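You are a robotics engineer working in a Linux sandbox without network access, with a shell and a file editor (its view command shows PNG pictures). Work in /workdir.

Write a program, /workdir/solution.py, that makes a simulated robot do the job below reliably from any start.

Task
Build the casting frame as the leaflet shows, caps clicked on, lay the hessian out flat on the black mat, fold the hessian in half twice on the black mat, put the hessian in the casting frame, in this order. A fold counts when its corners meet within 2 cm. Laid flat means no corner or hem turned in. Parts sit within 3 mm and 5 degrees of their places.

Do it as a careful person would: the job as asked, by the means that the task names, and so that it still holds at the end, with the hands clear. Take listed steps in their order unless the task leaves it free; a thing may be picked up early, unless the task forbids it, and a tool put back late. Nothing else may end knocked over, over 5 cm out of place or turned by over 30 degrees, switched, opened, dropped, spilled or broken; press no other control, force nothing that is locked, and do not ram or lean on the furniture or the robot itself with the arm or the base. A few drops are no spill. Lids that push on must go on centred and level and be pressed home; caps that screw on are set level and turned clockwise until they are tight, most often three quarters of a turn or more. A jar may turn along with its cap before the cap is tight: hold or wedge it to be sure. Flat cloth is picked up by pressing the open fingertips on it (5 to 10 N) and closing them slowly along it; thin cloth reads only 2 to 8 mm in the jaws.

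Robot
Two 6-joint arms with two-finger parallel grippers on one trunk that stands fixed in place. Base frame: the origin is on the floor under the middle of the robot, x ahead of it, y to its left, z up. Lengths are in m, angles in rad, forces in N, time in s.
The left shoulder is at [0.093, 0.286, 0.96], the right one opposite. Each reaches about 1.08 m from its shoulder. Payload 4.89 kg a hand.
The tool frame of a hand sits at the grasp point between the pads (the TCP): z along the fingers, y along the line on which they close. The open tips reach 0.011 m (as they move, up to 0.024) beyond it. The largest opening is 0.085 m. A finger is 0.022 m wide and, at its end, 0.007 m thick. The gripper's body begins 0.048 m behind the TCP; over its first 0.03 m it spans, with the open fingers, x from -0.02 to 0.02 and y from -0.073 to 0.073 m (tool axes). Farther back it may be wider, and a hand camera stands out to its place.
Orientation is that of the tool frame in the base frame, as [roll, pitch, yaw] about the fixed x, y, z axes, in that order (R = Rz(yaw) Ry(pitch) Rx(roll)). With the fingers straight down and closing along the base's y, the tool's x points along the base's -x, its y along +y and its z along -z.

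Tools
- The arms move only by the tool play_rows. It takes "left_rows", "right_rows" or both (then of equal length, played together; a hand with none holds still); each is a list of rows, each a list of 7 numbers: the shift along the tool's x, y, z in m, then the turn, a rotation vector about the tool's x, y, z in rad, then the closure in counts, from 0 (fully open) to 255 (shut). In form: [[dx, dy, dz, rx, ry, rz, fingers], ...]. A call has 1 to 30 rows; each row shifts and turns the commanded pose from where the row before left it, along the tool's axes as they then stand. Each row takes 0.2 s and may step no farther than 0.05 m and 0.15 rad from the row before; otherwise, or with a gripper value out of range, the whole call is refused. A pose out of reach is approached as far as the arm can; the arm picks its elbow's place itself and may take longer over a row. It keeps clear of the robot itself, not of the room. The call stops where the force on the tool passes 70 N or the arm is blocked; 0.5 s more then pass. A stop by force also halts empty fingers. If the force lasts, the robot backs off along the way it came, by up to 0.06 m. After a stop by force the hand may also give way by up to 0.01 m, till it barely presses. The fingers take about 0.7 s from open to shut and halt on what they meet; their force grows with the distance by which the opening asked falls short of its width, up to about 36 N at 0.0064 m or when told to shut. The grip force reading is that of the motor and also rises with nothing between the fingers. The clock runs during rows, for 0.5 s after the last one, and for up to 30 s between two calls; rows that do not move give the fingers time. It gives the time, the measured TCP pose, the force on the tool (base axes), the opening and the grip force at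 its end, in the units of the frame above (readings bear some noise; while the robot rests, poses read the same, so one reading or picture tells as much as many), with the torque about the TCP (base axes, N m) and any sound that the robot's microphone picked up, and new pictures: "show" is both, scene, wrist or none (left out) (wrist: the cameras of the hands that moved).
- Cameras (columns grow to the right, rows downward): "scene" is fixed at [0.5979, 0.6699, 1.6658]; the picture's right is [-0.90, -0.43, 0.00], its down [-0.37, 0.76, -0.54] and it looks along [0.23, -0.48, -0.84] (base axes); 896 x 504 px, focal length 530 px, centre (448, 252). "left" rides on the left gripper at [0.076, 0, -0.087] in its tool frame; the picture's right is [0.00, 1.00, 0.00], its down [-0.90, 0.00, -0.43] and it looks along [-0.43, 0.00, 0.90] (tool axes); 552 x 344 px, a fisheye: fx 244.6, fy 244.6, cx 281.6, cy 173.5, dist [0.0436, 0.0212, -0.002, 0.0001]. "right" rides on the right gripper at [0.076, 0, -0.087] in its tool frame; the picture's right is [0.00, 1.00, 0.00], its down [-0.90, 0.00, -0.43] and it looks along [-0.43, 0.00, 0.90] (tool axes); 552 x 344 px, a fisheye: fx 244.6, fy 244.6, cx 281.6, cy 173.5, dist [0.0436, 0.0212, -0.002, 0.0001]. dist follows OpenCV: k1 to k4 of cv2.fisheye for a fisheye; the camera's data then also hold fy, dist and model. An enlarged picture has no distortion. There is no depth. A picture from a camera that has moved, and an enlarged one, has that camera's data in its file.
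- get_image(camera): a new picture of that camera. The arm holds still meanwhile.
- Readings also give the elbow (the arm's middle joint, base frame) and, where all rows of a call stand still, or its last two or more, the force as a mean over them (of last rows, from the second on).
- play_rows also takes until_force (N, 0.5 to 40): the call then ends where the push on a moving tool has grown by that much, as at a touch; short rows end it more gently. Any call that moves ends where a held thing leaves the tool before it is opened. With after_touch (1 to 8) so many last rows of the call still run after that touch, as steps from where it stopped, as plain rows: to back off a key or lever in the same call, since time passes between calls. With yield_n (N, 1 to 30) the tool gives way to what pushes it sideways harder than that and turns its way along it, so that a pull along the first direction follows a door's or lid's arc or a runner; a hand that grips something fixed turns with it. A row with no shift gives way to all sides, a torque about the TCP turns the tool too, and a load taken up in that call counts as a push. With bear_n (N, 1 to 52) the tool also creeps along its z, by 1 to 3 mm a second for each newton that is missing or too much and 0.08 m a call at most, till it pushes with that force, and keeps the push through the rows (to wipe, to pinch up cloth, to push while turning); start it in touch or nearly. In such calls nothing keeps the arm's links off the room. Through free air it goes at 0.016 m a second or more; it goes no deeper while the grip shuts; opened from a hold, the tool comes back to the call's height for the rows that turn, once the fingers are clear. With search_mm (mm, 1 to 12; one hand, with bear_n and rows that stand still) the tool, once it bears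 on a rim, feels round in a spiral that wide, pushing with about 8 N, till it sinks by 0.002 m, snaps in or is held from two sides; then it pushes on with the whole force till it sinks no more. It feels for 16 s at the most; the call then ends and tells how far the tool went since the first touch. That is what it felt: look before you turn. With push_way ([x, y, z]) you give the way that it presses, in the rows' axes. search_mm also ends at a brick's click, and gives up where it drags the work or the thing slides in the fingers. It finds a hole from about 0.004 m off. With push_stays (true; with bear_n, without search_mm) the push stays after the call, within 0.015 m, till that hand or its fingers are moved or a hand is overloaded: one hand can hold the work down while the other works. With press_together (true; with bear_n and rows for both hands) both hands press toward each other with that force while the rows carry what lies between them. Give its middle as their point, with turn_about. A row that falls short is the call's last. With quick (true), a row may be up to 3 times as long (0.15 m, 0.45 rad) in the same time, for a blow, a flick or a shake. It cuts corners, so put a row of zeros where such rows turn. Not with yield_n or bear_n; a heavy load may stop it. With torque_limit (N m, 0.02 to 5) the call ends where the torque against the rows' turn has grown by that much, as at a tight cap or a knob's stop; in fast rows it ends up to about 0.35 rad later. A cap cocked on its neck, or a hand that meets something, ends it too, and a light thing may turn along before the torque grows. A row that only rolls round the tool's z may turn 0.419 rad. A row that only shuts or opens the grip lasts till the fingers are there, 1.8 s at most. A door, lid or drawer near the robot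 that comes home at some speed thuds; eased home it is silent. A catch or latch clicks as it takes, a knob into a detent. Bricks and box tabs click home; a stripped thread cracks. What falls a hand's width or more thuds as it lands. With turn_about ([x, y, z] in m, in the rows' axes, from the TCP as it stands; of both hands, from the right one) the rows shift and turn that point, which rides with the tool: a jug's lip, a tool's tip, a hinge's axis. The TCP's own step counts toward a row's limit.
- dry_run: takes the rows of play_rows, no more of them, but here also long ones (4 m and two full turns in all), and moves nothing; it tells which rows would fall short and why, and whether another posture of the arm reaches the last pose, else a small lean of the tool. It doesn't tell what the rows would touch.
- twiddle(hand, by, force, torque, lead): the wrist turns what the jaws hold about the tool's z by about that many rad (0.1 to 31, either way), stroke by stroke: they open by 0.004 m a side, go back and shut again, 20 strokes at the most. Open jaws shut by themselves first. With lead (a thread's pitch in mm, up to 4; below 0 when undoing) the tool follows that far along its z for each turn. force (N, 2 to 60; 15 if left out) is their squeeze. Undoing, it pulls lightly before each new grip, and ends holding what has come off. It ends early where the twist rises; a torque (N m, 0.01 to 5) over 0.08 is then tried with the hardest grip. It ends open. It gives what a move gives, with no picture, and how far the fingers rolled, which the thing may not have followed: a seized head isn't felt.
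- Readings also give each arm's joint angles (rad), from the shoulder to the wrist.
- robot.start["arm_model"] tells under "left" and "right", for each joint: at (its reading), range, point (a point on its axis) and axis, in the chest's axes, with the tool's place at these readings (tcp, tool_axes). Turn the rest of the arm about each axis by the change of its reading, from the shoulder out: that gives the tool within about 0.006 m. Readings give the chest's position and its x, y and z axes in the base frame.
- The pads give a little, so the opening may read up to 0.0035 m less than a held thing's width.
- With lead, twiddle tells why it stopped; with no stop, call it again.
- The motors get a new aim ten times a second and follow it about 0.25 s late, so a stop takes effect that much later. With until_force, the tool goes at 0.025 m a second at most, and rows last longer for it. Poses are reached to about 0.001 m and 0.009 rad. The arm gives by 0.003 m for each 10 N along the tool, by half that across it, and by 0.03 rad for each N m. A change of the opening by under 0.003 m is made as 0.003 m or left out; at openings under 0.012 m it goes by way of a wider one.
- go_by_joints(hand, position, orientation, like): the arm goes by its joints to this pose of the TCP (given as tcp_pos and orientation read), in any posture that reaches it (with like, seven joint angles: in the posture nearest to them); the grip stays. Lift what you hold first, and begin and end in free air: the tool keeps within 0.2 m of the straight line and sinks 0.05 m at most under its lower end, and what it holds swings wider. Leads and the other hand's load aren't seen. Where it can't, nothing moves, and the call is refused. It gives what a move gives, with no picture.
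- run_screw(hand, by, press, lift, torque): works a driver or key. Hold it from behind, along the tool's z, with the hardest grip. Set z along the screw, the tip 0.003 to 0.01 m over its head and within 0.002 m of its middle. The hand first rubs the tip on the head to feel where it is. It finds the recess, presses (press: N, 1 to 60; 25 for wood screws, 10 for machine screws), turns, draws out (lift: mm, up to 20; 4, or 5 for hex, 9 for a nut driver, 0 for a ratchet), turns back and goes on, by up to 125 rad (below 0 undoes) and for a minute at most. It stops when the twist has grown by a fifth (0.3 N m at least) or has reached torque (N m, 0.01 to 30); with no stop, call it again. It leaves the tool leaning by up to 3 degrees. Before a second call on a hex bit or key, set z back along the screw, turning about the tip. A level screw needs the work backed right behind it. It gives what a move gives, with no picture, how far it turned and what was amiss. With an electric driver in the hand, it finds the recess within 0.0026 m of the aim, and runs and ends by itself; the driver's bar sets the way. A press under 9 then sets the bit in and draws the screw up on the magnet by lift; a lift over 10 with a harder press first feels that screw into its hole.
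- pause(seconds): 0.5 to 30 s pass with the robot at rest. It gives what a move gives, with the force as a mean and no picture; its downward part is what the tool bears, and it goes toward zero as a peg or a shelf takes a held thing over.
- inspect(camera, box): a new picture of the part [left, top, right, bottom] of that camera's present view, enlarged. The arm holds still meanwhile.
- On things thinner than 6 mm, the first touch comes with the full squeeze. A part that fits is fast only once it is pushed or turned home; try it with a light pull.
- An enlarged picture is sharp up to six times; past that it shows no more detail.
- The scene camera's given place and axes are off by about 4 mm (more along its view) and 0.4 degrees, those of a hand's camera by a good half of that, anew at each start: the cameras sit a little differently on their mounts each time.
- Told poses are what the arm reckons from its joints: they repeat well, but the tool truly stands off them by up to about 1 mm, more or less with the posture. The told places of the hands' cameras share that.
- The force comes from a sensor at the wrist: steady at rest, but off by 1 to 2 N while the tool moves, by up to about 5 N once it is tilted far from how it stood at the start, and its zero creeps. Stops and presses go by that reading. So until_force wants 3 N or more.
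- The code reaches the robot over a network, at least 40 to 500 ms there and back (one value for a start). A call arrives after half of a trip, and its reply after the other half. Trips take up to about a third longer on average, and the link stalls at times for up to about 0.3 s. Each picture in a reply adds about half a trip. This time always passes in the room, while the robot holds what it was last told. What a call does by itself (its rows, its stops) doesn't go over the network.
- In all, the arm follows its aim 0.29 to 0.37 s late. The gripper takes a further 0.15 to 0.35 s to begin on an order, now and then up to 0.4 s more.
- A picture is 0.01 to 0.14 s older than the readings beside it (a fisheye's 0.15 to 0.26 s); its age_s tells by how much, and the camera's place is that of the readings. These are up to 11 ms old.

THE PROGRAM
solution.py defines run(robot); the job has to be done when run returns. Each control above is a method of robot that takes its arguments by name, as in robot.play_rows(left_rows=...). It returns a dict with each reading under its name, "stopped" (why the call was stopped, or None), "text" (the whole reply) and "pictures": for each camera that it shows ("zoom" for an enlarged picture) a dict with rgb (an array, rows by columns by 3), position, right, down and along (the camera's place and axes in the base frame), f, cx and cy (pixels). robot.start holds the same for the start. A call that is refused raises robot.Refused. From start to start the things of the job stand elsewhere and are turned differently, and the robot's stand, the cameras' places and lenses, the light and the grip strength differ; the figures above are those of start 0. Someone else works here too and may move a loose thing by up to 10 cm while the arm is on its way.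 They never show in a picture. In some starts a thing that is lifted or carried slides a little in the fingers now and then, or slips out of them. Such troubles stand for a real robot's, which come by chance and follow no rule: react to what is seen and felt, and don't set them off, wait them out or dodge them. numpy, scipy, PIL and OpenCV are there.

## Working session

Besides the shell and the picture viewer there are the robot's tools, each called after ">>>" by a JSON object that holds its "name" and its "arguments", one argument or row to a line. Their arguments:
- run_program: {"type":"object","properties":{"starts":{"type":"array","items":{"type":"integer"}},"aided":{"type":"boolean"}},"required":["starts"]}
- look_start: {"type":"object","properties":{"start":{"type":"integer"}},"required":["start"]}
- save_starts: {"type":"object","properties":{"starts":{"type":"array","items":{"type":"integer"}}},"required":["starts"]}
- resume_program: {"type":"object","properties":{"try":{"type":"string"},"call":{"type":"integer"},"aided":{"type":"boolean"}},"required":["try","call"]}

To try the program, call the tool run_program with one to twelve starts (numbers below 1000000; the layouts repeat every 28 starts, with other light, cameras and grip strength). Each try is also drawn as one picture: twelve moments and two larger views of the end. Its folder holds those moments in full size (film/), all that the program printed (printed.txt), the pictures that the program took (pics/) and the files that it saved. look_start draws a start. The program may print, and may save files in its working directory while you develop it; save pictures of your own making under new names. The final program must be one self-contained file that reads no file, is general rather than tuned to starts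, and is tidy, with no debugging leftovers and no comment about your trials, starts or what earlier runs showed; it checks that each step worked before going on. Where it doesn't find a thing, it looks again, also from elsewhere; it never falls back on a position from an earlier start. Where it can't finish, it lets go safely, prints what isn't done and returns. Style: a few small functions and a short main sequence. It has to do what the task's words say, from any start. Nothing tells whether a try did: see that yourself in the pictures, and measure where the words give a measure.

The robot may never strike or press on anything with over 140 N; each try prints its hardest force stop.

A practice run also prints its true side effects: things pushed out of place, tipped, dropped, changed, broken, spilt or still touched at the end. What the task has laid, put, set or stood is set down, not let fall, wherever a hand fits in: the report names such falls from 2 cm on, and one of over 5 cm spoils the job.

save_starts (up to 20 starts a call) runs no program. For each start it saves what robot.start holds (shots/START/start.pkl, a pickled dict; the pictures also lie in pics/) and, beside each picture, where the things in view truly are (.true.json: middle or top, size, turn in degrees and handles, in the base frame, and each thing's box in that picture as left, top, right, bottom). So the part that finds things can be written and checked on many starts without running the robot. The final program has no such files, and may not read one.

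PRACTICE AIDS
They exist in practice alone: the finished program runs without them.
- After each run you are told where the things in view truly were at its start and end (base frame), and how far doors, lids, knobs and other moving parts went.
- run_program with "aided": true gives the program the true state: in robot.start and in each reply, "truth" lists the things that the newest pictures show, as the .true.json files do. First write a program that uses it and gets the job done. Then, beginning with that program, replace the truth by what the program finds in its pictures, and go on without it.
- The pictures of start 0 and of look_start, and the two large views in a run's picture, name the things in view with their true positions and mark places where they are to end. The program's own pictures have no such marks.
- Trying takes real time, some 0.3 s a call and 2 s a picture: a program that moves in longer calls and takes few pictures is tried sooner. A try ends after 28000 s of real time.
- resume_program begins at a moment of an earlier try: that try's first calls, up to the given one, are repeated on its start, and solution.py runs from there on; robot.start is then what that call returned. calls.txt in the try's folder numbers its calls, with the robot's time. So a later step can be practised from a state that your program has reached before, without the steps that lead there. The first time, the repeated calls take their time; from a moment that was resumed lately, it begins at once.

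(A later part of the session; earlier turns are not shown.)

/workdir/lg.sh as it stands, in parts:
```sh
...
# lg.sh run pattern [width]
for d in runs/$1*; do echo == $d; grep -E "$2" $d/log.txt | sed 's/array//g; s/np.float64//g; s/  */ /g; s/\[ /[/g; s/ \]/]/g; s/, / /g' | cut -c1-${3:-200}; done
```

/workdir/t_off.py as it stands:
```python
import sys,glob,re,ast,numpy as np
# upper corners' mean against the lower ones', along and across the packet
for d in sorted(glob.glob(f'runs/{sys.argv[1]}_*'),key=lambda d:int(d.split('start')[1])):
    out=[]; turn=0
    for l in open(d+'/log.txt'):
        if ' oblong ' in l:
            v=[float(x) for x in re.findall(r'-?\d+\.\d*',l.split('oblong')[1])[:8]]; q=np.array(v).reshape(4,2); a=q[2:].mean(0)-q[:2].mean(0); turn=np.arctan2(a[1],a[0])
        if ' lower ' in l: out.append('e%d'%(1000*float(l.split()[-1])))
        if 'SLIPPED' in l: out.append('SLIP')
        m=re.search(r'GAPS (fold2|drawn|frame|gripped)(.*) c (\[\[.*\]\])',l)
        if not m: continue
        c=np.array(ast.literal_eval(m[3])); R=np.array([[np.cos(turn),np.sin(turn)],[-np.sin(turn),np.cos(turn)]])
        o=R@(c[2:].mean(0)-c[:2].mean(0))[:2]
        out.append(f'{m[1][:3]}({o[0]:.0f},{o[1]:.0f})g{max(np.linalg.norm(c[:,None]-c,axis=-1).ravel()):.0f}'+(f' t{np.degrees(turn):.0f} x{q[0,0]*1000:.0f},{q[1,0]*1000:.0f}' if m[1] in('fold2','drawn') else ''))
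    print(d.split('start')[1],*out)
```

>>> {"name": "run_program", "arguments": {
  "starts": [114,117,119,121,124,125,126,127],
  "aided": true
}}

```text
start 114: the program ran to its end; ended at 336 s after 143 calls; force stops 0; side effects: none; picture: runs/141_start114/film.png
truly, at the start (base frame, m): long fence middle [0.936, 0.335, 0.758], turned -96.0 degrees; short fence middle [0.979, 0.015, 0.758], turned -86.0 degrees; long fence middle [1.018, 0.332, 0.758], turned -93.0 degrees; short fence middle [1.033, 0.025, 0.758], turned -94.0 degrees; pin cap middle [0.642, 0.46, 0.749], turned -31.0 degrees; pin cap middle [0.733, 0.477, 0.749], turned 5.0 degrees; pin cap middle [0.804, 0.496, 0.749], turned 8.0 degrees; pin cap middle [0.852, 0.492, 0.749], turned -10.0 degrees; hessian middle [0.782, -0.016, 0.759], its own corners [[0.764, 0.093, 0.743], [0.796, -0.004, 0.743], [0.867, -0.114, 0.743], [0.679, -0.031, 0.743]], 35% lying open; black mat top [0.785, -0.015, 0.742], turned -90.0 degrees; casting frame top [0.77, 0.305, 0.761], turned -90.0 degrees; red peg middle [0.79, -0.26, 0.748], turned -95.0 degrees; yellow peg middle [0.85, -0.26, 0.748], turned -86.0 degrees
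truly, at the end (base frame, m): long fence middle [0.936, 0.335, 0.758], turned -96.0 degrees; short fence middle [0.979, 0.015, 0.758], turned -86.0 degrees; long fence middle [1.018, 0.332, 0.758], turned -93.0 degrees; short fence middle [1.033, 0.025, 0.758], turned -94.0 degrees; pin cap middle [0.642, 0.46, 0.749], turned -31.0 degrees; pin cap middle [0.733, 0.477, 0.749], turned 5.0 degrees; pin cap middle [0.804, 0.496, 0.749], turned 8.0 degrees; pin cap middle [0.852, 0.492, 0.749], turned -10.0 degrees; hessian middle [0.77, 0.308, 0.765], its own corners [[0.705, 0.367, 0.762], [0.698, 0.362, 0.763], [0.705, 0.364, 0.766], [0.706, 0.365, 0.768]], 27% lying open; black mat top [0.785, -0.015, 0.742], turned -90.0 degrees; casting frame top [0.77, 0.305, 0.761], turned -90.0 degrees; red peg middle [0.79, -0.26, 0.748], turned -95.0 degrees; yellow peg middle [0.85, -0.26, 0.748], turned -86.0 degrees; grey t-shirt middle [0.894, -0.53, 0.742], its own corners (two of the hem, then the upper outer ends) [[0.634, -0.712, 0.742], [0.634, -0.348, 0.743], [1.021, -0.255, 0.743], [1.021, -0.805, 0.743]], the middle of its top edge [1.118, -0.53, 0.742], 100% lying open

start 117: the program ran to its end; ended at 357 s after 146 calls; force stops 0; side effects: none; picture: runs/141_start117/film.png
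truly, at the start (base frame, m): long fence middle [0.934, 0.347, 0.758], turned -86.0 degrees; short fence middle [0.987, 0.051, 0.758], turned -88.0 degrees; long fence middle [0.993, 0.315, 0.758], turned -97.0 degrees; short fence middle [1.03, 0.02, 0.758], turned -90.0 degrees; pin cap middle [0.646, 0.475, 0.749], turned -5.0 degrees; pin cap middle [0.774, 0.486, 0.749], turned -21.0 degrees; pin cap middle [0.706, 0.49, 0.749], turned 7.0 degrees; pin cap middle [0.828, 0.503, 0.749], turned -2.0 degrees; hessian middle [0.782, -0.016, 0.759], its own corners [[0.764, 0.093, 0.743], [0.796, -0.004, 0.743], [0.867, -0.114, 0.743], [0.679, -0.031, 0.743]], 35% lying open; black mat top [0.785, -0.015, 0.742], turned -90.0 degrees; casting frame top [0.77, 0.305, 0.761], turned -90.0 degrees
truly, at the end (base frame, m): long fence middle [0.934, 0.347, 0.758], turned -86.0 degrees; short fence middle [0.987, 0.051, 0.758], turned -88.0 degrees; long fence middle [0.993, 0.315, 0.758], turned -97.0 degrees; short fence middle [1.03, 0.02, 0.758], turned -90.0 degrees; pin cap middle [0.646, 0.475, 0.749], turned -5.0 degrees; pin cap middle [0.774, 0.486, 0.749], turned -21.0 degrees; pin cap middle [0.706, 0.49, 0.749], turned 7.0 degrees; pin cap middle [0.828, 0.503, 0.749], turned -2.0 degrees; hessian middle [0.77, 0.308, 0.765], its own corners [[0.703, 0.366, 0.762], [0.697, 0.361, 0.762], [0.704, 0.363, 0.765], [0.705, 0.36, 0.767]], 27% lying open; black mat top [0.785, -0.015, 0.742], turned -90.0 degrees; casting frame top [0.77, 0.305, 0.761], turned -90.0 degrees; red peg middle [0.79, -0.26, 0.748], turned -95.0 degrees; yellow peg middle [0.85, -0.26, 0.748], turned -86.0 degrees; grey t-shirt middle [0.894, -0.53, 0.742], its own corners (two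 of the hem, then the upper outer ends) [[0.634, -0.712, 0.742], [0.634, -0.348, 0.743], [1.021, -0.255, 0.743], [1.021, -0.805, 0.743]], the middle of its top edge [1.118, -0.53, 0.742], 100% lying open

start 119: the program ran to its end; ended at 341 s after 147 calls; force stops 0; side effects: none; picture: runs/141_start119/film.png
truly, at the start (base frame, m): long fence middle [0.943, 0.278, 0.759], turned -85.0 degrees; short fence middle [0.982, 0.015, 0.758], turned -92.0 degrees; long fence middle [0.998, 0.296, 0.758], turned -86.0 degrees; short fence middle [1.03, 0.02, 0.758], turned -90.0 degrees; pin cap middle [0.642, 0.486, 0.749], turned -10.0 degrees; pin cap middle [0.697, 0.462, 0.749], turned -15.0 degrees; pin cap middle [0.921, 0.476, 0.749], turned 12.0 degrees; pin cap middle [0.74, 0.494, 0.749], turned -4.0 degrees; hessian middle [0.782, -0.016, 0.759], its own corners [[0.764, 0.093, 0.743], [0.796, -0.004, 0.743], [0.867, -0.114, 0.743], [0.679, -0.031, 0.743]], 35% lying open; black mat top [0.785, -0.015, 0.742], turned -90.0 degrees; casting frame top [0.77, 0.305, 0.761], turned -90.0 degrees; red peg middle [0.79, -0.26, 0.748], turned -95.0 degrees
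truly, at the end (base frame, m): long fence middle [0.943, 0.278, 0.759], turned -85.0 degrees; short fence middle [0.982, 0.015, 0.758], turned -92.0 degrees; long fence middle [0.998, 0.296, 0.758], turned -86.0 degrees; short fence middle [1.03, 0.02, 0.758], turned -90.0 degrees; pin cap middle [0.642, 0.486, 0.749], turned -10.0 degrees; pin cap middle [0.697, 0.462, 0.749], turned -15.0 degrees; pin cap middle [0.921, 0.476, 0.749], turned 12.0 degrees; pin cap middle [0.74, 0.494, 0.749], turned -4.0 degrees; hessian middle [0.768, 0.306, 0.765], its own corners [[0.702, 0.364, 0.762], [0.697, 0.361, 0.763], [0.705, 0.363, 0.766], [0.708, 0.364, 0.767]], 26% lying open; black mat top [0.785, -0.015, 0.742], turned -90.0 degrees; casting frame top [0.77, 0.305, 0.761], turned -90.0 degrees; red peg middle [0.79, -0.26, 0.748], turned -95.0 degrees; yellow peg middle [0.85, -0.26, 0.748], turned -86.0 degrees; grey t-shirt middle [0.894, -0.53, 0.742], its own corners (two of the hem, then the upper outer ends) [[0.634, -0.712, 0.742], [0.634, -0.348, 0.743], [1.021, -0.255, 0.743], [1.021, -0.805, 0.743]], the middle of its top edge [1.118, -0.53, 0.742], 100% lying open

start 121: the program ran to its end; ended at 360 s after 142 calls; force stops 0; side effects: none; picture: runs/141_start121/film.png
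truly, at the start (base frame, m): long fence middle [0.958, 0.301, 0.758], turned -90.0 degrees; short fence middle [0.987, 0.039, 0.758], turned -95.0 degrees; long fence middle [0.993, 0.302, 0.758], turned -90.0 degrees; short fence middle [1.03, 0.02, 0.758], turned -90.0 degrees; pin cap middle [0.662, 0.451, 0.749], turned 19.0 degrees; pin cap middle [0.716, 0.491, 0.749], turned 28.0 degrees; pin cap middle [0.801, 0.481, 0.749], turned -32.0 degrees; pin cap middle [0.843, 0.459, 0.749], turned 21.0 degrees; hessian middle [0.782, -0.016, 0.759], its own corners [[0.764, 0.093, 0.743], [0.796, -0.004, 0.743], [0.867, -0.114, 0.743], [0.679, -0.031, 0.743]], 35% lying open; black mat top [0.785, -0.015, 0.742], turned -90.0 degrees; casting frame top [0.77, 0.305, 0.761], turned -90.0 degrees; red peg middle [0.79, -0.26, 0.748], turned -95.0 degrees
truly, at the end (base frame, m): long fence middle [0.958, 0.301, 0.758], turned -90.0 degrees; short fence middle [0.987, 0.039, 0.758], turned -95.0 degrees; long fence middle [0.993, 0.302, 0.758], turned -90.0 degrees; short fence middle [1.03, 0.02, 0.758], turned -90.0 degrees; pin cap middle [0.662, 0.451, 0.749], turned 19.0 degrees; pin cap middle [0.716, 0.491, 0.749], turned 28.0 degrees; pin cap middle [0.801, 0.481, 0.749], turned -32.0 degrees; pin cap middle [0.843, 0.459, 0.749], turned 21.0 degrees; hessian middle [0.77, 0.307, 0.765], its own corners [[0.707, 0.371, 0.762], [0.705, 0.367, 0.763], [0.703, 0.364, 0.764], [0.71, 0.363, 0.769]], 28% lying open; black mat top [0.785, -0.015, 0.742], turned -90.0 degrees; casting frame top [0.77, 0.305, 0.761], turned -90.0 degrees; red peg middle [0.79, -0.26, 0.748], turned -95.0 degrees; yellow peg middle [0.85, -0.26, 0.748], turned -86.0 degrees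; grey t-shirt middle [0.894, -0.53, 0.742], its own corners (two of the hem, then the upper outer ends) [[0.634, -0.712, 0.742], [0.634, -0.348, 0.743], [1.021, -0.255, 0.743], [1.021, -0.805, 0.743]], the middle of its top edge [1.118, -0.53, 0.742], 100% lying open

start 124: the program ran to its end; ended at 1236 s after 507 calls; force stops 1, the hardest at 70 N; side effects: none; picture: runs/141_start124/film.png
truly, at the start (base frame, m): long fence middle [0.939, 0.346, 0.758], turned -89.0 degrees; short fence middle [0.985, 0.018, 0.758], turned -95.0 degrees; long fence middle [1.008, 0.295, 0.758], turned -93.0 degrees; short fence middle [1.032, 0.027, 0.758], turned -90.0 degrees; pin cap middle [0.633, 0.465, 0.749], turned 22.0 degrees; pin cap middle [0.685, 0.471, 0.749], turned 23.0 degrees; pin cap middle [0.752, 0.497, 0.749], turned -32.0 degrees; pin cap middle [0.793, 0.481, 0.749], turned 14.0 degrees; hessian middle [0.782, -0.016, 0.759], its own corners [[0.764, 0.093, 0.743], [0.796, -0.004, 0.743], [0.867, -0.114, 0.743], [0.679, -0.031, 0.743]], 35% lying open; black mat top [0.785, -0.015, 0.742], turned -90.0 degrees; casting frame top [0.77, 0.305, 0.761], turned -90.0 degrees; red peg middle [0.79, -0.26, 0.748], turned -95.0 degrees; yellow peg middle [0.85, -0.26, 0.748], turned -86.0 degrees
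truly, at the end (base frame, m): long fence middle [0.939, 0.346, 0.758], turned -89.0 degrees; short fence middle [0.985, 0.018, 0.758], turned -95.0 degrees; long fence middle [1.008, 0.295, 0.758], turned -93.0 degrees; short fence middle [1.032, 0.027, 0.758], turned -90.0 degrees; pin cap middle [0.633, 0.465, 0.749], turned 22.0 degrees; pin cap middle [0.685, 0.471, 0.749], turned 23.0 degrees; pin cap middle [0.752, 0.497, 0.749], turned -32.0 degrees; pin cap middle [0.793, 0.481, 0.749], turned 14.0 degrees; hessian middle [0.81, 0.281, 0.771], its own corners [[0.701, 0.359, 0.762], [0.749, 0.288, 0.762], [0.736, 0.252, 0.77], [0.787, 0.317, 0.773]], 33% lying open; black mat top [0.785, -0.015, 0.742], turned -90.0 degrees; casting frame top [0.77, 0.305, 0.761], turned -90.0 degrees; red peg middle [0.791, -0.262, 0.748], turned -97.0 degrees; yellow peg middle [0.85, -0.264, 0.748], turned -86.0 degrees; grey t-shirt middle [0.894, -0.53, 0.742], its own corners (two of the hem, then the upper outer ends) [[0.634, -0.712, 0.742], [0.634, -0.348, 0.743], [1.021, -0.255, 0.743], [1.021, -0.805, 0.743]], the middle of its top edge [1.118, -0.53, 0.742], 100% lying open
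Not done: lay out and fold the hessian and put it in the frame (dev: one attempt).

start 125: the program ran to its end; ended at 319 s after 144 calls; force stops 0; side effects: none; picture: runs/141_start125/film.png
truly, at the start (base frame, m): long fence middle [0.953, 0.307, 0.758], turned -92.0 degrees; short fence middle [0.992, 0.048, 0.758], turned -92.0 degrees; long fence middle [1.035, 0.297, 0.758], turned -90.0 degrees; short fence middle [1.031, 0.048, 0.758], turned -90.0 degrees; pin cap middle [0.64, 0.452, 0.749], turned 11.0 degrees; pin cap middle [0.809, 0.508, 0.749], turned 4.0 degrees; pin cap middle [0.789, 0.464, 0.749], turned -32.0 degrees; pin cap middle [0.95, 0.473, 0.749], turned -7.0 degrees; hessian middle [0.782, -0.016, 0.759], its own corners [[0.764, 0.093, 0.743], [0.796, -0.004, 0.743], [0.867, -0.114, 0.743], [0.679, -0.031, 0.743]], 35% lying open; black mat top [0.785, -0.015, 0.742], turned -90.0 degrees; casting frame top [0.77, 0.305, 0.761], turned -90.0 degrees; red peg middle [0.79, -0.26, 0.748], turned -95.0 degrees
truly, at the end (base frame, m): long fence middle [0.953, 0.307, 0.758], turned -92.0 degrees; short fence middle [0.992, 0.048, 0.758], turned -92.0 degrees; long fence middle [1.035, 0.297, 0.758], turned -90.0 degrees; short fence middle [1.031, 0.048, 0.758], turned -90.0 degrees; pin cap middle [0.64, 0.452, 0.749], turned 11.0 degrees; pin cap middle [0.809, 0.508, 0.749], turned 4.0 degrees; pin cap middle [0.789, 0.464, 0.749], turned -32.0 degrees; pin cap middle [0.95, 0.473, 0.749], turned -7.0 degrees; hessian middle [0.767, 0.307, 0.764], its own corners [[0.703, 0.364, 0.762], [0.692, 0.358, 0.762], [0.695, 0.362, 0.766], [0.705, 0.365, 0.767]], 27% lying open; black mat top [0.785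, -0.015, 0.742], turned -90.0 degrees; casting frame top [0.77, 0.305, 0.761], turned -90.0 degrees; red peg middle [0.79, -0.26, 0.748], turned -95.0 degrees; yellow peg middle [0.85, -0.26, 0.748], turned -86.0 degrees; grey t-shirt middle [0.894, -0.53, 0.742], its own corners (two of the hem, then the upper outer ends) [[0.634, -0.712, 0.742], [0.634, -0.348, 0.743], [1.021, -0.255, 0.743], [1.021, -0.805, 0.743]], the middle of its top edge [1.118, -0.53, 0.742], 100% lying open

start 126: the program ran to its end; ended at 361 s after 143 calls; force stops 0; side effects: none; picture: runs/141_start126/film.png
truly, at the start (base frame, m): long fence middle [0.951, 0.282, 0.759], turned -91.0 degrees; short fence middle [0.987, 0.015, 0.758], turned -85.0 degrees; long fence middle [0.991, 0.344, 0.758], turned -92.0 degrees; short fence middle [1.03, 0.02, 0.758], turned -90.0 degrees; pin cap middle [0.68, 0.445, 0.749], turned 0.0 degrees; pin cap middle [0.754, 0.458, 0.749], turned 27.0 degrees; pin cap middle [0.757, 0.508, 0.749], turned -36.0 degrees; pin cap middle [0.845, 0.449, 0.749], turned -5.0 degrees; hessian middle [0.782, -0.016, 0.759], its own corners [[0.764, 0.093, 0.743], [0.796, -0.004, 0.743], [0.867, -0.114, 0.743], [0.679, -0.031, 0.743]], 35% lying open; black mat top [0.785, -0.015, 0.742], turned -90.0 degrees; casting frame top [0.77, 0.305, 0.761], turned -90.0 degrees; red peg middle [0.79, -0.26, 0.748], turned -95.0 degrees
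truly, at the end (base frame, m): long fence middle [0.951, 0.282, 0.759], turned -91.0 degrees; short fence middle [0.987, 0.015, 0.758], turned -85.0 degrees; long fence middle [0.991, 0.344, 0.758], turned -92.0 degrees; short fence middle [1.03, 0.02, 0.758], turned -90.0 degrees; pin cap middle [0.68, 0.445, 0.749], turned 0.0 degrees; pin cap middle [0.754, 0.458, 0.749], turned 27.0 degrees; pin cap middle [0.757, 0.508, 0.749], turned -36.0 degrees; pin cap middle [0.845, 0.449, 0.749], turned -5.0 degrees; hessian middle [0.771, 0.304, 0.765], its own corners [[0.713, 0.369, 0.763], [0.706, 0.364, 0.764], [0.706, 0.363, 0.768], [0.709, 0.362, 0.77]], 28% lying open; black mat top [0.785, -0.015, 0.742], turned -90.0 degrees; casting frame top [0.77, 0.305, 0.761], turned -90.0 degrees; red peg middle [0.79, -0.26, 0.748], turned -95.0 degrees; yellow peg middle [0.85, -0.26, 0.748], turned -86.0 degrees; grey t-shirt middle [0.894, -0.53, 0.742], its own corners (two of the hem, then the upper outer ends) [[0.634, -0.712, 0.742], [0.634, -0.348, 0.743], [1.021, -0.255, 0.743], [1.021, -0.805, 0.743]], the middle of its top edge [1.118, -0.53, 0.742], 100% lying open

start 127: the program ran to its end; ended at 322 s after 145 calls; force stops 0; side effects: none; picture: runs/141_start127/film.png
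truly, at the start (base frame, m): long fence middle [0.933, 0.284, 0.759], turned -87.0 degrees; short fence middle [0.988, 0.039, 0.758], turned -91.0 degrees; long fence middle [1.007, 0.314, 0.758], turned -94.0 degrees; short fence middle [1.03, 0.029, 0.758], turned -91.0 degrees; pin cap middle [0.76, 0.505, 0.749], turned 25.0 degrees; pin cap middle [0.758, 0.463, 0.749], turned 3.0 degrees; pin cap middle [0.816, 0.489, 0.749], turned -3.0 degrees; pin cap middle [0.963, 0.45, 0.749], turned 29.0 degrees; hessian middle [0.782, -0.016, 0.759], its own corners [[0.764, 0.093, 0.743], [0.796, -0.004, 0.743], [0.867, -0.114, 0.743], [0.679, -0.031, 0.743]], 35% lying open; black mat top [0.785, -0.015, 0.742], turned -90.0 degrees; casting frame top [0.77, 0.305, 0.761], turned -90.0 degrees; red peg middle [0.79, -0.26, 0.748], turned -95.0 degrees; yellow peg middle [0.85, -0.26, 0.748], turned -86.0 degrees
truly, at the end (base frame, m): long fence middle [0.933, 0.284, 0.759], turned -87.0 degrees; short fence middle [0.988, 0.039, 0.758], turned -91.0 degrees; long fence middle [1.007, 0.314, 0.758], turned -94.0 degrees; short fence middle [1.03, 0.029, 0.758], turned -91.0 degrees; pin cap middle [0.76, 0.505, 0.749], turned 25.0 degrees; pin cap middle [0.758, 0.463, 0.749], turned 3.0 degrees; pin cap middle [0.816, 0.489, 0.749], turned -3.0 degrees; pin cap middle [0.963, 0.45, 0.749], turned 29.0 degrees; hessian middle [0.771, 0.306, 0.765], its own corners [[0.707, 0.362, 0.762], [0.703, 0.358, 0.762], [0.706, 0.37, 0.768], [0.711, 0.37, 0.769]], 28% lying open; black mat top [0.785, -0.015, 0.742], turned -90.0 degrees; casting frame top [0.77, 0.305, 0.761], turned -90.0 degrees; red peg middle [0.79, -0.26, 0.748], turned -95.0 degrees; yellow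 peg middle [0.85, -0.26, 0.748], turned -86.0 degrees; grey t-shirt middle [0.894, -0.53, 0.742], its own corners (two of the hem, then the upper outer ends) [[0.634, -0.712, 0.742], [0.634, -0.348, 0.743], [1.021, -0.255, 0.743], [1.021, -0.805, 0.743]], the middle of its top edge [1.118, -0.53, 0.742], 100% lying open
```

```bash
cd /workdir; python3 t_off.py 141; grep -h ' faces L' runs/141_*/log.txt | grep -v ' R\[' | sed 's/.*w=/w=/' | tr '\n' ' '
```

```text
114 e-6 e1 fol(2,1)g8 t-24 x642,591 dra(1,-0)g9 t-0 x592,594 dra(-1,-1)g11 t-0 x575,575 dra(-3,-1)g12 t-0 x568,568 gri(-3,-0)g11 fra(4,-0)g10
117 e-5 e0 fol(4,1)g11 t-24 x645,594 dra(2,-1)g9 t-5 x598,593 dra(-1,-1)g10 t-4 x581,574 dra(-2,-2)g11 t-2 x572,566 gri(-2,-1)g10 fra(4,-2)g9
119 e-8 e0 fol(3,1)g8 t-23 x638,587 dra(3,0)g8 t3 x587,595 dra(1,1)g8 t-1 x574,573 dra(0,0)g9 t-1 x567,568 gri(0,1)g9 fra(7,1)g12
121 e3 fol(-2,-6)g12 t-22 x637,587 dra(-3,-7)g13 t1 x590,594 dra(-3,-7)g12 t-0 x575,576 dra(-4,-7)g12 t-1 x568,566 gri(-4,-7)g17 fra(1,-5)g11
124 SLIP SLIP e-41 e0 fol(-10,-6)g34 t-21 x630,586 dra(-10,-6)g37 t-4 x587,591 dra(-8,-5)g45 t-7 x571,568 gri(-8,-5)g46 SLIP
125 e-8 e4 fol(1,2)g8 t-26 x639,584 dra(1,1)g8 t-2 x592,594 dra(-2,1)g9 t-3 x576,572 dra(-4,1)g10 t-2 x569,565 gri(-4,2)g10 fra(3,2)g16
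126 e-3 fol(-3,1)g9 t-25 x648,590 dra(-9,-4)g16 t2 x584,593 dra(-9,-4)g17 t-0 x570,570 dra(-12,-3)g19 t-0 x567,567 gri(-10,-3)g20 fra(-2,-4)g11
127 e-7 e0 fol(7,11)g17 t-26 x640,581 dra(6,10)g16 t3 x585,593 dra(-1,10)g15 t-0 x576,571 dra(-1,10)g14 t1 x568,564 gri(-0,10)g15 fra(3,10)g16
w=0.005 w=0.0041 w=0.004 w=0.0049 w=0.002 w=0.0032 w=0.0032 w=0.0053 
```

```bash
cd /workdir && grep -vE ' survey | oblong | press | drawn [LR]' runs/141_start124/log.txt | sed -E 's/T\[[^]]*\]//g; s/F\[[^]]*\]//g; s/array\(//g; s/np.float64//g' | cut -c1-210 | head -120
```

```text
[13 p6 19s] frame [ 0.7703  0.3038  0.7582 -0.0542] [ 1.7839 -3.0783  1.8523 -1.2742  2.0732  0.2705] 0.0005
[19 p8 30s] state None
[23 p10 34s] pairs [([ 0.68, -0.03]), [ 0.87, -0.12]), (0.045)), ([0.77, 0.09]), [ 0.87, -0.12]), (0.11)), ([0.83, 0.09]), [ 0.68, -0.03]), (0.138))]
[23 p10 34s] corners [([ 0.68 , -0.032]), (0.0021)), ([ 0.866, -0.118]), (0.0032)), ([0.765, 0.09 ]), (0.0039)), ([ 0.805, -0.159]), (0.0102)), ([0.789, 0.11 ]), (0.0123)), ([0.833, 0.089]), (0.0132))]
[23 p10 34s] GAPS lay  c [[764, 93, 743], [796, -4, 743], [867, -114, 743], [679, -31, 743]] 0.3500 0.7980
[29 p10 61s] pinch R[ 0.8273 -0.118   0.7675][89.9 -2.2  0.1]   w=0.0017
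[34 p10 95s] pinch L[ 0.7237 -0.0411  0.7673][-101.6    0.    -0. ]   w=0.002
[36 p10 117s] taut 0.2006 R[ 0.7734 -0.1531  1.0712][-44.9  -0.1   0.1]   w=0.0017 L[0.7721 0.0535 1.0714][-135.2    0.1   -0.3]   w=0.002
[59 p13 212s] skew 0.0159 0.0129
[70 p15 238s] skew -0.0041 -0.0049
[72 p16 241s] pairs [([0.92, 0.05]), [ 0.89, -0.2 ]), (0.225)), ([0.64, 0.07]), [ 0.62, -0.17]), (0.286)), ([0.92, 0.05]), [ 0.62, -0.17]), (0.411))]
[72 p16 241s] corners [([0.915, 0.053]), (0.0013)), ([0.639, 0.073]), (0.0018)), ([ 0.621, -0.17 ]), (0.002)), ([ 0.895, -0.202]), (0.026))]
[72 p16 241s] GAPS lay  c [[916, 54, 743], [893, -200, 743], [620, -167, 746], [639, 75, 743]] 0.9800 0.7590
[78 p16 262s] pinch R[ 0.8682 -0.1726  0.767 ][42.1 -1.2  1.5]   w=0.0024
[83 p16 301s] pinch L[0.882  0.0245 0.7669][-49.3   0.6  -0.2]   w=0.0014
[84 p16 304s]    * {'stopped': 'stopped in row 3 (left hand): the held thing left the tool; the commanded pose is now the measured one'}
[84 p16 304s] SLIPPED lay
[99 p18 396s] pairs [([0.81, 0.11]), [ 0.69, -0.1 ]), (0.041)), ([0.84, 0.02]), [ 0.76, -0.2 ]), (0.182)), ([0.81, 0.11]), [ 0.76, -0.2 ]), (0.195))]
[99 p18 396s] corners [([0.807, 0.112]), (0.002)), ([ 0.689, -0.097]), (0.0028)), ([ 0.763, -0.202]), (0.0086)), ([ 0.721, -0.174]), (0.0104)), ([ 0.786, -0.19 ]), (0.0128)), ([0.844, 0.023]), (0.0136)), ([0.75
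[99 p18 396s] GAPS lay  c [[795, -39, 743], [771, -193, 743], [739, -99, 743], [805, 116, 743]] 0.4300 0.7920
[105 p18 429s] pinch R[ 0.7217 -0.074   0.7698][126.2   1.7   1.2]   w=0.0037
[110 p18 467s] pinch L[0.7905 0.0714 0.7674][-21.9   0.3  -0.3]   w=0.002
[112 p18 490s] taut 0.2148 R[ 0.7732 -0.1612  1.0708][135.   -0.2   0.3]   w=0.0041 L[0.7741 0.0596 1.07  ][44.7 -0.2 -0.1]   w=0.002
[122 p18 583s]    * {'stopped': 'stopped in row 7 (right hand): the force on the tool passed its limit at 70 N (the readings are from after the stop); the commanded pose is now the measured one'}
[128 p21 594s] pairs []
[128 p21 594s] corners [([0.748, 0.03 ]), (0.0024)), ([0.751, 0.177]), (0.005)), ([0.72 , 0.175]), (0.0142))]
[128 p21 594s] GAPS lay  c [[759, 189, 754], [743, 28, 743], [579, 180, 708], [651, 113, 758]] 0.3200 0.7830
[134 p21 622s] pinch L[0.7231 0.0661 0.767 ][-144.8    0.1   -0.1]   w=0.0027
[147 p23 687s] pairs [([0.81, 0.14]), [ 0.85, -0.09]), (0.139)), ([0.78, 0.15]), [ 0.85, -0.09]), (0.141)), ([0.7, 0. ]), [ 0.76, -0.17]), (0.143))]
[147 p23 687s] corners [([ 0.761, -0.175]), (0.0031)), ([ 0.845, -0.087]), (0.0043)), ([ 0.697, -0.091]), (0.0065)), ([0.704, 0.004]), (0.0093)), ([0.806, 0.138]), (0.0102)), ([0.783, 0.153]), (0.0124))]
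[147 p23 687s] GAPS lay 02:45 c [[737, 44, 743], [782, 155, 743], [779, 26, 744], [758, -170, 751]] 0.4300 0.8040
[153 p23 709s] pinch R[ 0.807  -0.0801  0.7672][79.5 -1.7  0.5]   w=0.0037
[158 p23 739s] pinch L[0.7741 0.1065 0.7673][-46.6   0.1  -0.2]   w=0.0027
[160 p23 759s] taut 0.2454 R[ 0.7739 -0.1763  1.0705][45.2  0.   0.3]   w=0.0037 L[0.7753 0.0751 1.0701][-44.8  -0.2  -0.1]   w=0.0031
[176 p26 822s] pairs [([ 0.72, -0.01]), [ 0.8, -0.2]), (0.09)), ([0.92, 0.08]), [ 0.72, -0.01]), (0.193)), ([ 0.72, -0.01]), [ 0.82, -0.22]), (0.224))]
[176 p26 822s] corners [([ 0.717, -0.011]), (0.0011)), ([0.916, 0.083]), (0.0035)), ([ 0.8  , -0.201]), (0.0048)), ([ 0.822, -0.216]), (0.01)), ([ 0.937, -0.194]), (0.0107)), ([ 0.886, -0.222]), (0.0129))]
[176 p26 822s] GAPS lay  c [[717, -10, 746], [916, 80, 745], [883, -128, 743], [799, -199, 743]] 0.6300 0.7710
[182 p26 843s] pinch R[ 0.8366 -0.1865  0.7685][111.4   1.8   0.8]   w=0.0024
[187 p26 868s] pinch L[ 0.7587 -0.0262  0.7673][-109.6   -0.4   -0.1]   w=0.0007
[192 p26 893s] pinch L[ 0.7545 -0.0256  0.767 ][-109.9    1.9   -0.6]   w=0.002
[194 p26 907s] taut 0.2118 R[ 0.7737 -0.1589  1.0725][135.   -0.2   0.3]   w=0.0024 L[0.7722 0.0589 1.0716][-135.1    0.3   -0.3]   w=0.002
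[219 p30 980s] skew -0.0068 0.0128
[230 p32 1005s] skew 0.0020 0.0079
[232 p33 1006s] pairs [([0.9 , 0.07]), [ 0.88, -0.2 ]), (0.17)), ([0.64, 0.07]), [ 0.63, -0.18]), (0.323)), ([0.64, 0.07]), [ 0.65, -0.2 ]), (0.336))]
[232 p33 1006s] corners [([0.64 , 0.074]), (0.0009)), ([0.895, 0.074]), (0.0014)), ([ 0.634, -0.177]), (0.0078)), ([ 0.654, -0.199]), (0.009)), ([ 0.882, -0.198]), (0.0179))]
[232 p33 1006s] GAPS lay  c [[640, 76, 743], [893, 76, 746], [877, -193, 759], [653, -180, 743]] 0.9900 0.7590
[238 p33 1022s] pinch R[ 0.8582 -0.1675  0.7671][37.3 -1.   1.5]   w=0.002
[243 p33 1046s] pinch L[0.8647 0.0427 0.7668][-44.5   0.2   0.2]   w=0.0024
[245 p33 1061s] taut 0.2244 R[ 0.7732 -0.1645  1.0709][44.9  0.2 -0.1]   w=0.002 L[0.7736 0.0659 1.0706][-45.1  -0.3  -0.1]   w=0.0024
[270 p37 1141s] skew -0.0129 0.0204
[281 p39 1163s] skew -0.0081 0.0147
[292 p41 1187s] skew -0.0038 0.0120
[294 p42 1189s] pairs [([0.64, 0.08]), [ 0.64, -0.17]), (0.073)), ([0.64, 0.08]), [ 0.66, -0.19]), (0.103)), ([0.9 , 0.09]), [ 0.64, -0.17]), (0.446))]
[294 p42 1189s] corners [([0.642, 0.083]), (0.0009)), ([0.897, 0.089]), (0.0022)), ([ 0.641, -0.173]), (0.0073)), ([ 0.662, -0.192]), (0.0094)), ([ 0.898, -0.187]), (0.0262))]
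[294 p42 1189s] GAPS lay  c [[641, 85, 743], [895, 89, 746], [890, -182, 757], [659, -174, 743]] 1.0000 0.7570
[300 p42 1205s] pinch R[ 0.677  -0.1563  0.7691][115.2   1.5   0.8]   w=0.0031
[305 p42 1233s] pinch L[0.6725 0.051  0.768 ][-135.5   -0.2   -0.5]   w=0.0
[310 p42 1256s] pinch L[0.6701 0.0544 0.7673][-135.6    1.3   -1.7]   w=0.0
[315 p42 1280s] pinch L[0.6726 0.0512 0.7674][-135.6    0.1    0.1]   w=0.0
[316 p42 1284s] SLIPPED lay
[337 p46 1335s] skew -0.0004 -0.0019
[339 p47 1337s] pairs [([0.64, 0.06]), [ 0.67, -0.18]), (0.106)), ([0.89, 0.09]), [ 0.9 , -0.19]), (0.206)), ([0.89, 0.09]), [ 0.67, -0.18]), (0.342))]
[339 p47 1337s] corners [([0.895, 0.086]), (0.0013)), ([0.642, 0.063]), (0.0016)), ([ 0.665, -0.185]), (0.0105)), ([ 0.897, -0.187]), (0.0232))]
[339 p47 1337s] GAPS lay  c [[642, 65, 743], [893, 86, 746], [890, -182, 757], [661, -179, 743]] 0.9600 0.7590
[345 p47 1353s] pinch R[ 0.688  -0.1522  0.768 ][-34.1   1.3   1.9]   w=0.0024
[350 p47 1379s] pinch L[0.6771 0.036  0.7674][-126.6    0.    -0.3]   w=0.0
[355 p47 1402s] pinch L[0.6735 0.0388 0.7671][-127.     1.7   -1.4]   w=0.002
[357 p47 1420s] taut 0.2181 R[ 0.773  -0.1627  1.071 ][-44.7  -0.1   0.3]   w=0.0024 L[0.7731 0.0614 1.0713][-135.     0.1    0.1]   w=0.002
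[382 p51 1508s] skew -0.0245 0.0489
[391 p52 1537s] skew -0.0081 0.0127
[393 p53 1540s] pairs [([0.92, 0.08]), [ 0.89, -0.19]), (0.051)), ([0.9 , 0.08]), [ 0.89, -0.19]), (0.17)), ([0.66, 0.1 ]), [ 0.64, -0.16]), (0.342))]
[393 p53 1540s] corners [([0.915, 0.076]), (0.0009)), ([0.664, 0.095]), (0.0014)), ([ 0.892, -0.194]), (0.0039)), ([ 0.664, -0.181]), (0.0096)), ([ 0.644, -0.157]), (0.0102)), ([0.898, 0.081]), (0.0109))]
[393 p53 1540s] GAPS lay  c [[663, 97, 743], [914, 78, 744], [886, -188, 757], [660, -162, 743]] 0.9800 0.7610
[399 p53 1556s] pinch R[ 0.8653 -0.1647  0.7674][42.7 -1.3  1.2]   w=0.002
[404 p53 1582s] pinch L[0.8848 0.0464 0.767 ][-46.    0.2   0.2]   w=0.0027
[406 p53 1596s] taut 0.2267 R[ 0.7729 -0.1664  1.0709][44.9 -0.1  0.1]   w=0.002 L[0.7729 0.0663 1.0704][-45.1  -0.2  -0.2]   w=0.0027
[427 p55 1673s] skew -0.0075 0.0037
[436 p56 1702s] skew 0.0012 -0.0041
[437 p57 1703s] GAPS flat  c [[641, 113, 743], [894, 118, 745], [897, -154, 756], [648, -164, 743]] 1.0000 0.7560
[444 p57 1750s] pinch L[ 0.6702 -0.0276  0.7672][ 1.5 -0.3 -0.1]   w=0.0027 R[ 0.8731 -0.0229  0.7677][ 1.3 -0.   0. ]   w=0.0024
[454 p58 1809s] GAPS fold1 03:7 12:8 c [[570, 39, 734], [822, 33, 747], [827, 27, 743], [577, 38, 737]] 0.5200 0.7500
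[458 p58 1831s] faces L[0.5618 0.0268 0.752 ][-97.9  66.9 -15.1]   w=0.0024 R[ 0.5619 -0.0887  0.7524][98.1 67.  15.1]   w=0.0027
[458 p58 1831s] depth 0.0089
[459 p59 1833s] GAPS held 03:9 12:8 c [[567, 38, 751], [821, 33, 747], [826, 27, 743], [575, 37, 746]] 0.5200 0.7530
[463 p60 1886s] lower [[ 0.6695  0.0664] [ 0.6364 -0.0431]] -0.0418
[463 p60 1886s] GAPS half 03:9 12:28 c [[803, 33, 879], [705, 76, 749], [680, 69, 761], [802, 33, 870]] 0.2800 0.8820
[466 p61 1925s] lower [[ 0.6273  0.0714] [ 0.5955 -0.0419]] -0.0009
[466 p61 1925s] GAPS half 03:8 12:25 c [[761, 32, 880], [658, 83, 750], [640, 74, 765], [761, 32, 872]] 0.2900 0.8800
[474 p62 1976s] GAPS fold2 01:33 02:5 03:6 12:30 13:27 23:5 c [[626, 81, 756], [657, 84, 743], [628, 82, 751], [632, 79, 754]] 0.2800 0.7670
[477 p62 1991s] pressing L[ 0.5917 -0.0458  0.7662][-89.9  -0.1  -0. ]   w=0.0
[482 p63 2016s] GAPS drawn 01:37 02:7 03:7 12:30 13:31 23:4 c [[587, 29, 749], [620, 44, 741], [593, 33, 750], [594, 29, 750]] 0.2800 0.7690
[485 p63 2032s] pressing L[ 0.613  -0.031   0.7613][0.9 0.2 0.3]   w=0.0707
[490 p64 2051s] GAPS drawn 01:45 02:13 03:13 12:33 13:34 23:5 c [[572, 30, 748], [615, 43, 741], [584, 35, 749], [585, 30, 751]] 0.2800 0.7690
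[494 p64 2069s] faces L[ 0.5576 -0.012   0.745 ][-96.6  85.1 -10. ]   w=0.002
[495 p65 2071s] GAPS gripped 01:45 02:14 03:13 12:32 13:34 23:6 c [[571, 29, 748], [614, 43, 741], [584, 35, 749], [584, 29, 750]] 0.2800 0.7690
[498 p66 2112s] GAPS hang 12:40 13:44 23:78 c [[833, 351, 978], [750, 288, 762], [736, 251, 770], [777, 317, 782]] 0.2200 0.9780
[500 p67 2137s] GAPS down 12:40 13:47 c [[710, 357, 782], [749, 288, 762], [735, 251, 769], [786, 316, 773]] 0.3100 0.7980
[504 p68 2151s] SLIPPED Traceback (most recent call last):  File "/workdir/core.py", line 1431, in fold_into_frame    return put_in_frame(rig, mat, slide_to_edge(rig, mat, packet), frame)  File "/workdir/core.p
```

```bash
cd /workdir && cat rect.py | head -30; python3 rect.py 4 0.775 -0.04 0.2 0.743 141_124:12 141_124:15 141_124:17 141_124:20 141_124:25 141_124:29 141_124:32 141_124:41 141_124:46 141_124:52 141_124:56 141_124:57
```

```text
import sys,glob,pickle,cv2,numpy as np
sys.path.insert(0,'/workdir'); from core import *
# rect.py cols x y half z run:pic ...
cols,x,y,h,z=int(sys.argv[1]),*map(float,sys.argv[2:6]); ims=[]
for a in sys.argv[6:]:
    r,n=a.split(':'); d=glob.glob(f'runs/{r}*')[0] if '_' not in r else glob.glob('runs/'+r.replace('_','_start'))[0]
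    p=pickle.load(open(f'{d}/p{int(n):03d}.pkl','rb')); p=remounted(p,p['err']); cell=h/(800//cols if cols>2 else 250)
    g=plane_grid((x,y),h,z,cell); im=np.nan_to_num(sample(p,p['rgb'].astype(np.float32),g)); im=np.uint8(np.clip(im*190/np.percentile(im[...,0],90),0,255))[...,::-1].copy()
    t=[t for t in p['truth'] or [] if t['name']=='hessian']
    for i,col in ((1,(255,0,0)),(0,(255,255,0)),(3,(0,255,0)),(2,(0,0,255))) if t else ():
        q=on_plane(p,project(p,t[0]['own_corners'][i]),z); ij=((q-g[0,0])/cell)[:2]; cv2.circle(im,(int(ij[1]),int(ij[0])),2,col,-1)
    cv2.putText(im,a,(4,14),0,0.5,(0,255,255),1); ims.append(im)
while len(ims)%cols: ims.append(ims[0]*0)
cv2.imwrite('v/a.jpg',np.vstack([np.hstack(ims[i:i+cols]) for i in range(0,len(ims),cols)]),[1,90])
```

View /workdir/v/a.jpg

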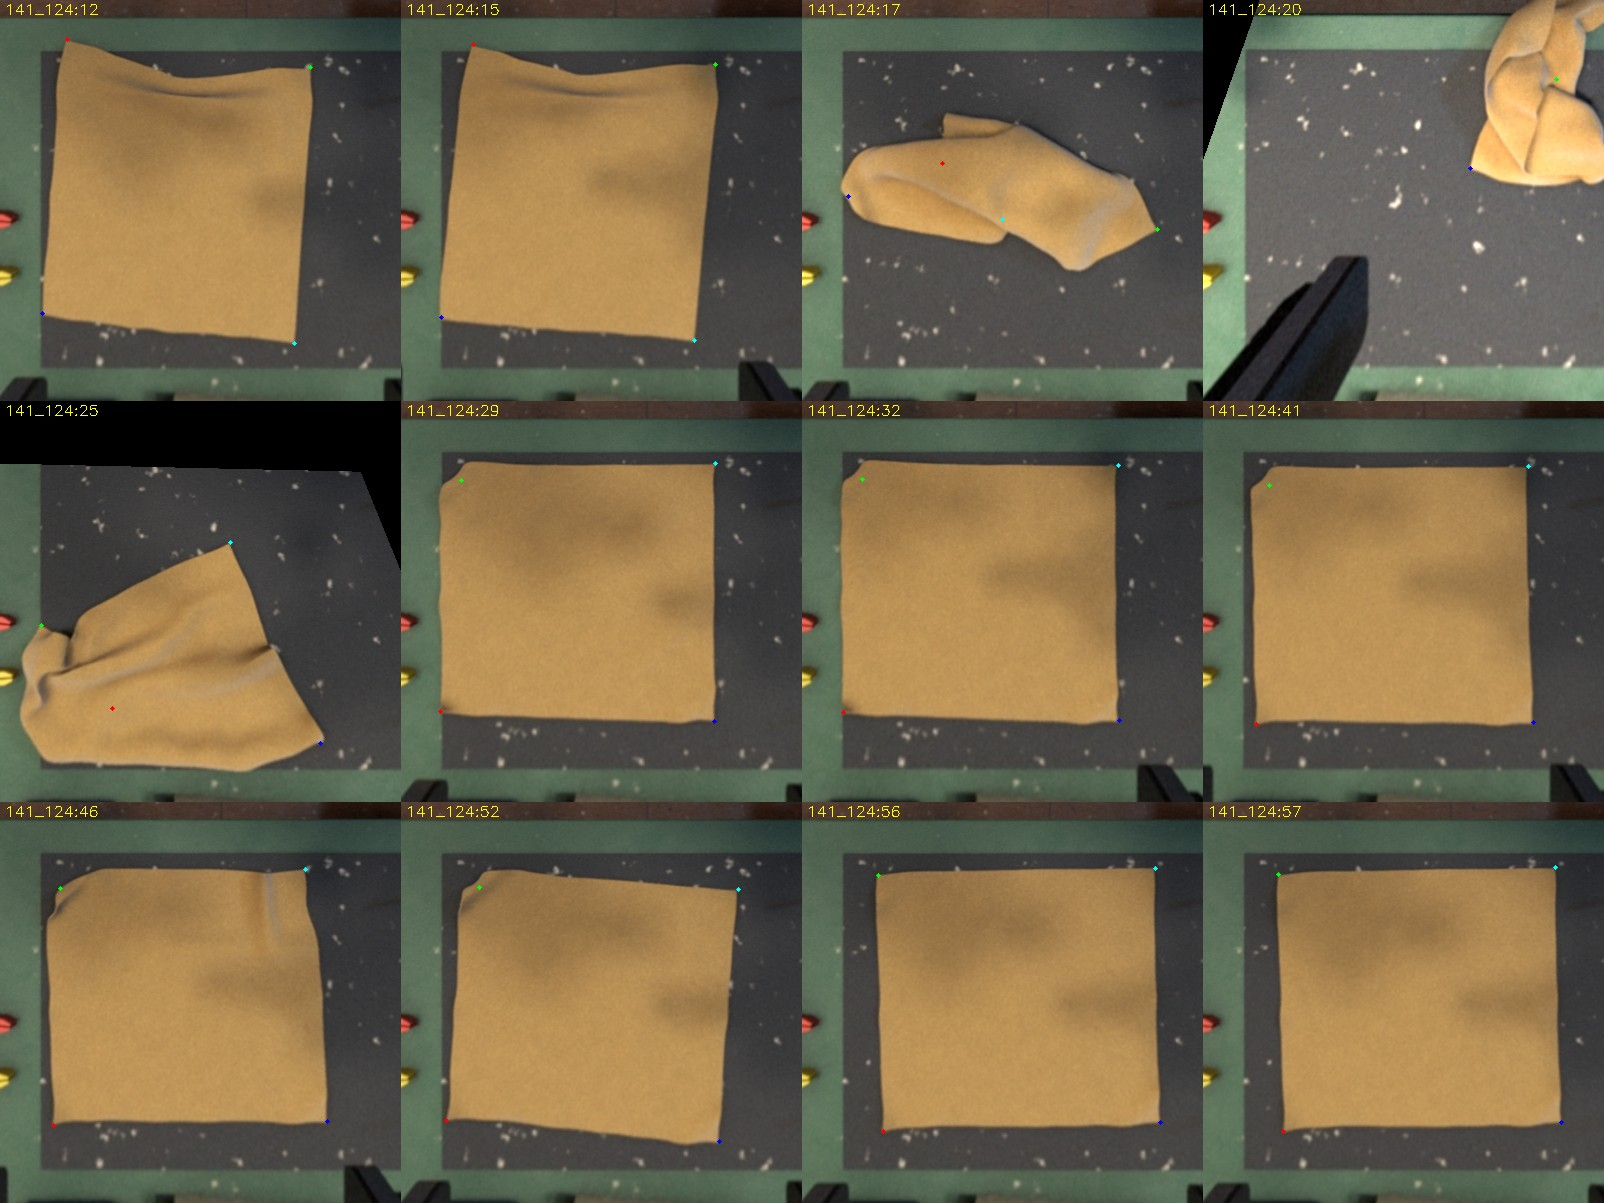

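```bash
cd /workdir && for d in runs/126_* runs/140_* runs/141_*; do echo "$(basename $d) $(grep -E 'GAPS (lay|flat)|SLIPPED|left the tool|taut|skew' $d/log.txt | sed -E 's/.*GAPS lay.*/L/; s/.*GAPS flat.*/FLAT/; s/.*SLIPPED lay.*/slipL/; s/.*SLIPPED.*/SLIP/; s/.*\((left|right) hand\).*left the tool.*/lost-\1/; s/.*taut (0\....).*/t\1/; s/.*skew.*/s/' | tr '\n' ' ')"; done; grep -vE ' survey | oblong | press | drawn [LR]' runs/126_start141/log.txt | sed -n '/GAPS lay/,$p' | sed -E 's/T\[[^]]*\]//g; s/F\[[^]]*\]//g; s/array\(//g; s/np.float64//g' | grep -v corners | cut -c1-170 | head -50
```

```text
126_start133 L t0.209 s s FLAT 
126_start134 lost-left 
126_start135 L t0.204 s s FLAT lost-left 
126_start136 lost-left L t0.208 s s FLAT 
126_start137 L t0.205 s s FLAT lost-left 
126_start138 lost-left 
126_start139 lost-left L t0.203 s s FLAT SLIP 
126_start140 L t0.199 s s FLAT lost-left 
126_start141 lost-left L t0.183 s s L lost-left slipL L t0.241 L t0.206 lost-left slipL L slipL 
126_start142 L t0.208 s s FLAT 
126_start143 L t0.209 s s FLAT lost-right 
126_start144 
140_start113 L t0.204 s s FLAT lost-left SLIP 
140_start114 L t0.204 s s FLAT SLIP 
140_start115 L t0.201 s s FLAT SLIP 
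140_start117 L t0.205 s s FLAT SLIP 
140_start118 L t0.201 s s FLAT SLIP 
140_start119 L t0.204 s s FLAT SLIP 
140_start120 L t0.199 s s s FLAT SLIP 
140_start121 L t0.197 s s FLAT SLIP 
140_start122 L t0.195 s s FLAT SLIP 
140_start123 L slipL L t0.204 s s FLAT lost-left SLIP 
141_start114 L t0.209 s s FLAT 
141_start117 L lost-left t0.196 s s FLAT 
141_start119 L t0.205 s s FLAT 
141_start121 L t0.204 s s FLAT lost-right lost-left 
141_start124 L t0.200 s s L lost-left slipL L t0.214 L L t0.245 L t0.211 s s L t0.224 s s s L slipL s L t0.218 s s L t0.226 s s FLAT SLIP 
141_start125 L t0.204 s s FLAT lost-left 
141_start126 L t0.202 s s FLAT lost-left 
141_start127 L t0.207 s s FLAT lost-right lost-left lost-left 
[360 p41 387s] GAPS lay  c [[764, 93, 743], [796, -4, 743], [867, -114, 743], [679, -31, 743]] 0.3500 0.7980
[366 p41 403s] pinch R[ 0.8254 -0.1189  0.7681][98.9 -1.6 -0.5]   w=0.0023
[371 p41 428s] pinch L[ 0.7227 -0.0393  0.7673][-101.1   -0.    -0.1]   w=0.0023
[373 p41 445s] taut 0.1831 R[ 0.7711 -0.1447  1.072 ][-44.7  -0.3   0.4]   w=0.0023 L[0.7709 0.0444 1.0723][-134.9    0.2   -0.2]   w=0.0023
[394 p43 527s] skew 0.0113 -0.0062
[403 p44 547s] skew -0.0019 -0.0182
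[405 p45 550s] pairs [([0.91, 0.08]), [ 0.91, -0.18]), (0.069)), ([0.64, 0.07]), [ 0.64, -0.17]), (0.3)), ([0.91, 0.08]), [ 0.64, -0.17]), (0.401))]
[405 p45 550s] GAPS lay  c [[909, 77, 743], [907, -177, 743], [649, -156, 743], [636, 71, 747]] 0.9800 0.7570
[411 p45 563s] pinch R[ 0.8792 -0.149   0.7676][43.8 -1.2  1.4]   w=0.0023
[416 p45 584s] pinch L[0.8771 0.0457 0.7674][-45.1   0.1  -0.3]   w=0.0012
[417 p45 586s]    * {'stopped': 'stopped in row 3 (left hand): the held thing left the tool; the commanded pose is now the measured one'}
[417 p45 586s] SLIPPED lay
[432 p47 638s] pairs [([0.76, 0.13]), [ 0.67, -0.12]), (0.123)), ([0.78, 0.12]), [ 0.67, -0.12]), (0.14)), ([0.78, 0.12]), [ 0.8 , -0.14]), (0.161))]
[432 p47 638s] GAPS lay  c [[823, -26, 743], [771, -179, 743], [716, -118, 752], [782, 122, 743]] 0.4300 0.7830
[438 p47 657s] pinch R[ 0.7101 -0.107   0.7696][107.4   2.2   0.7]   w=0.0023
[443 p47 682s] pinch L[0.7678 0.0879 0.7687][15.8  0.1  0.2]   w=0.0023
[445 p47 699s] taut 0.2410 R[ 0.7715 -0.1735  1.0715][134.9  -0.2   0.2]   w=0.0023 L[0.7715 0.0735 1.0724][45.  -0.1 -0.2]   w=0.0023
[461 p50 755s] pairs [([ 0.81, -0.  ]), [ 0.74, -0.22]), (0.062)), ([0.63, 0.07]), [ 0.81, -0.  ]), (0.27)), ([0.63, 0.07]), [ 0.74, -0.22]), (0.347))]
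[461 p50 755s] GAPS lay 12:61 c [[814, -4, 743], [724, -210, 743], [703, -152, 743], [657, 57, 755]] 0.6000 0.7750
[467 p50 770s] pinch R[ 0.7179 -0.1849  0.7685][26.5 -0.8  1.6]   w=0.0036
[472 p50 793s] pinch L[ 0.7713 -0.0202  0.7674][-64.6   0.3  -0.2]   w=0.0012
[474 p50 808s] taut 0.2062 R[ 0.7705 -0.1562  1.0731][44.9 -0.1  0.2]   w=0.0036 L[0.7713 0.056  1.0721][-45.3   0.   -0.1]   w=0.0012
[475 p50 815s]    * {'stopped': 'stopped in row 8 (left hand): the held thing left the tool; the commanded pose is now the measured one'}
[475 p50 815s] SLIPPED lay
[489 p52 860s] pairs [([0.9 , 0.06]), [ 0.69, -0.03]), (0.152)), ([0.9 , 0.06]), [ 0.78, -0.17]), (0.174)), ([0.9 , 0.06]), [ 0.74, -0.15]), (0.222))]
[489 p52 860s] GAPS lay 02:43 c [[721, -11, 755], [750, -159, 746], [698, -46, 743], [858, 64, 743]] 0.3800 0.7830
[495 p52 876s] pinch R[ 0.7339 -0.0403  0.7702][75.3  1.9 -0.4]   w=0.002
[500 p52 904s] pinch L[0.8867 0.0964 0.7656][20.9  0.1  0. ]   w=0.0016
[501 p52 917s]    * {'left hand out of reach, approached as far as the arm can': 'row 20 (row 20: joint 6 at its end (1 is at the shoulder); short by 0.011 m and 0.122 ra
[501 p52 917s] SLIPPED lay
[504 p52 929s]    * {'left hand out of reach, approached as far as the arm can': 'row 3 (row 3: joint 6 at its end (1 is at the shoulder); short by 0.026 m and 0.035 rad)
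```

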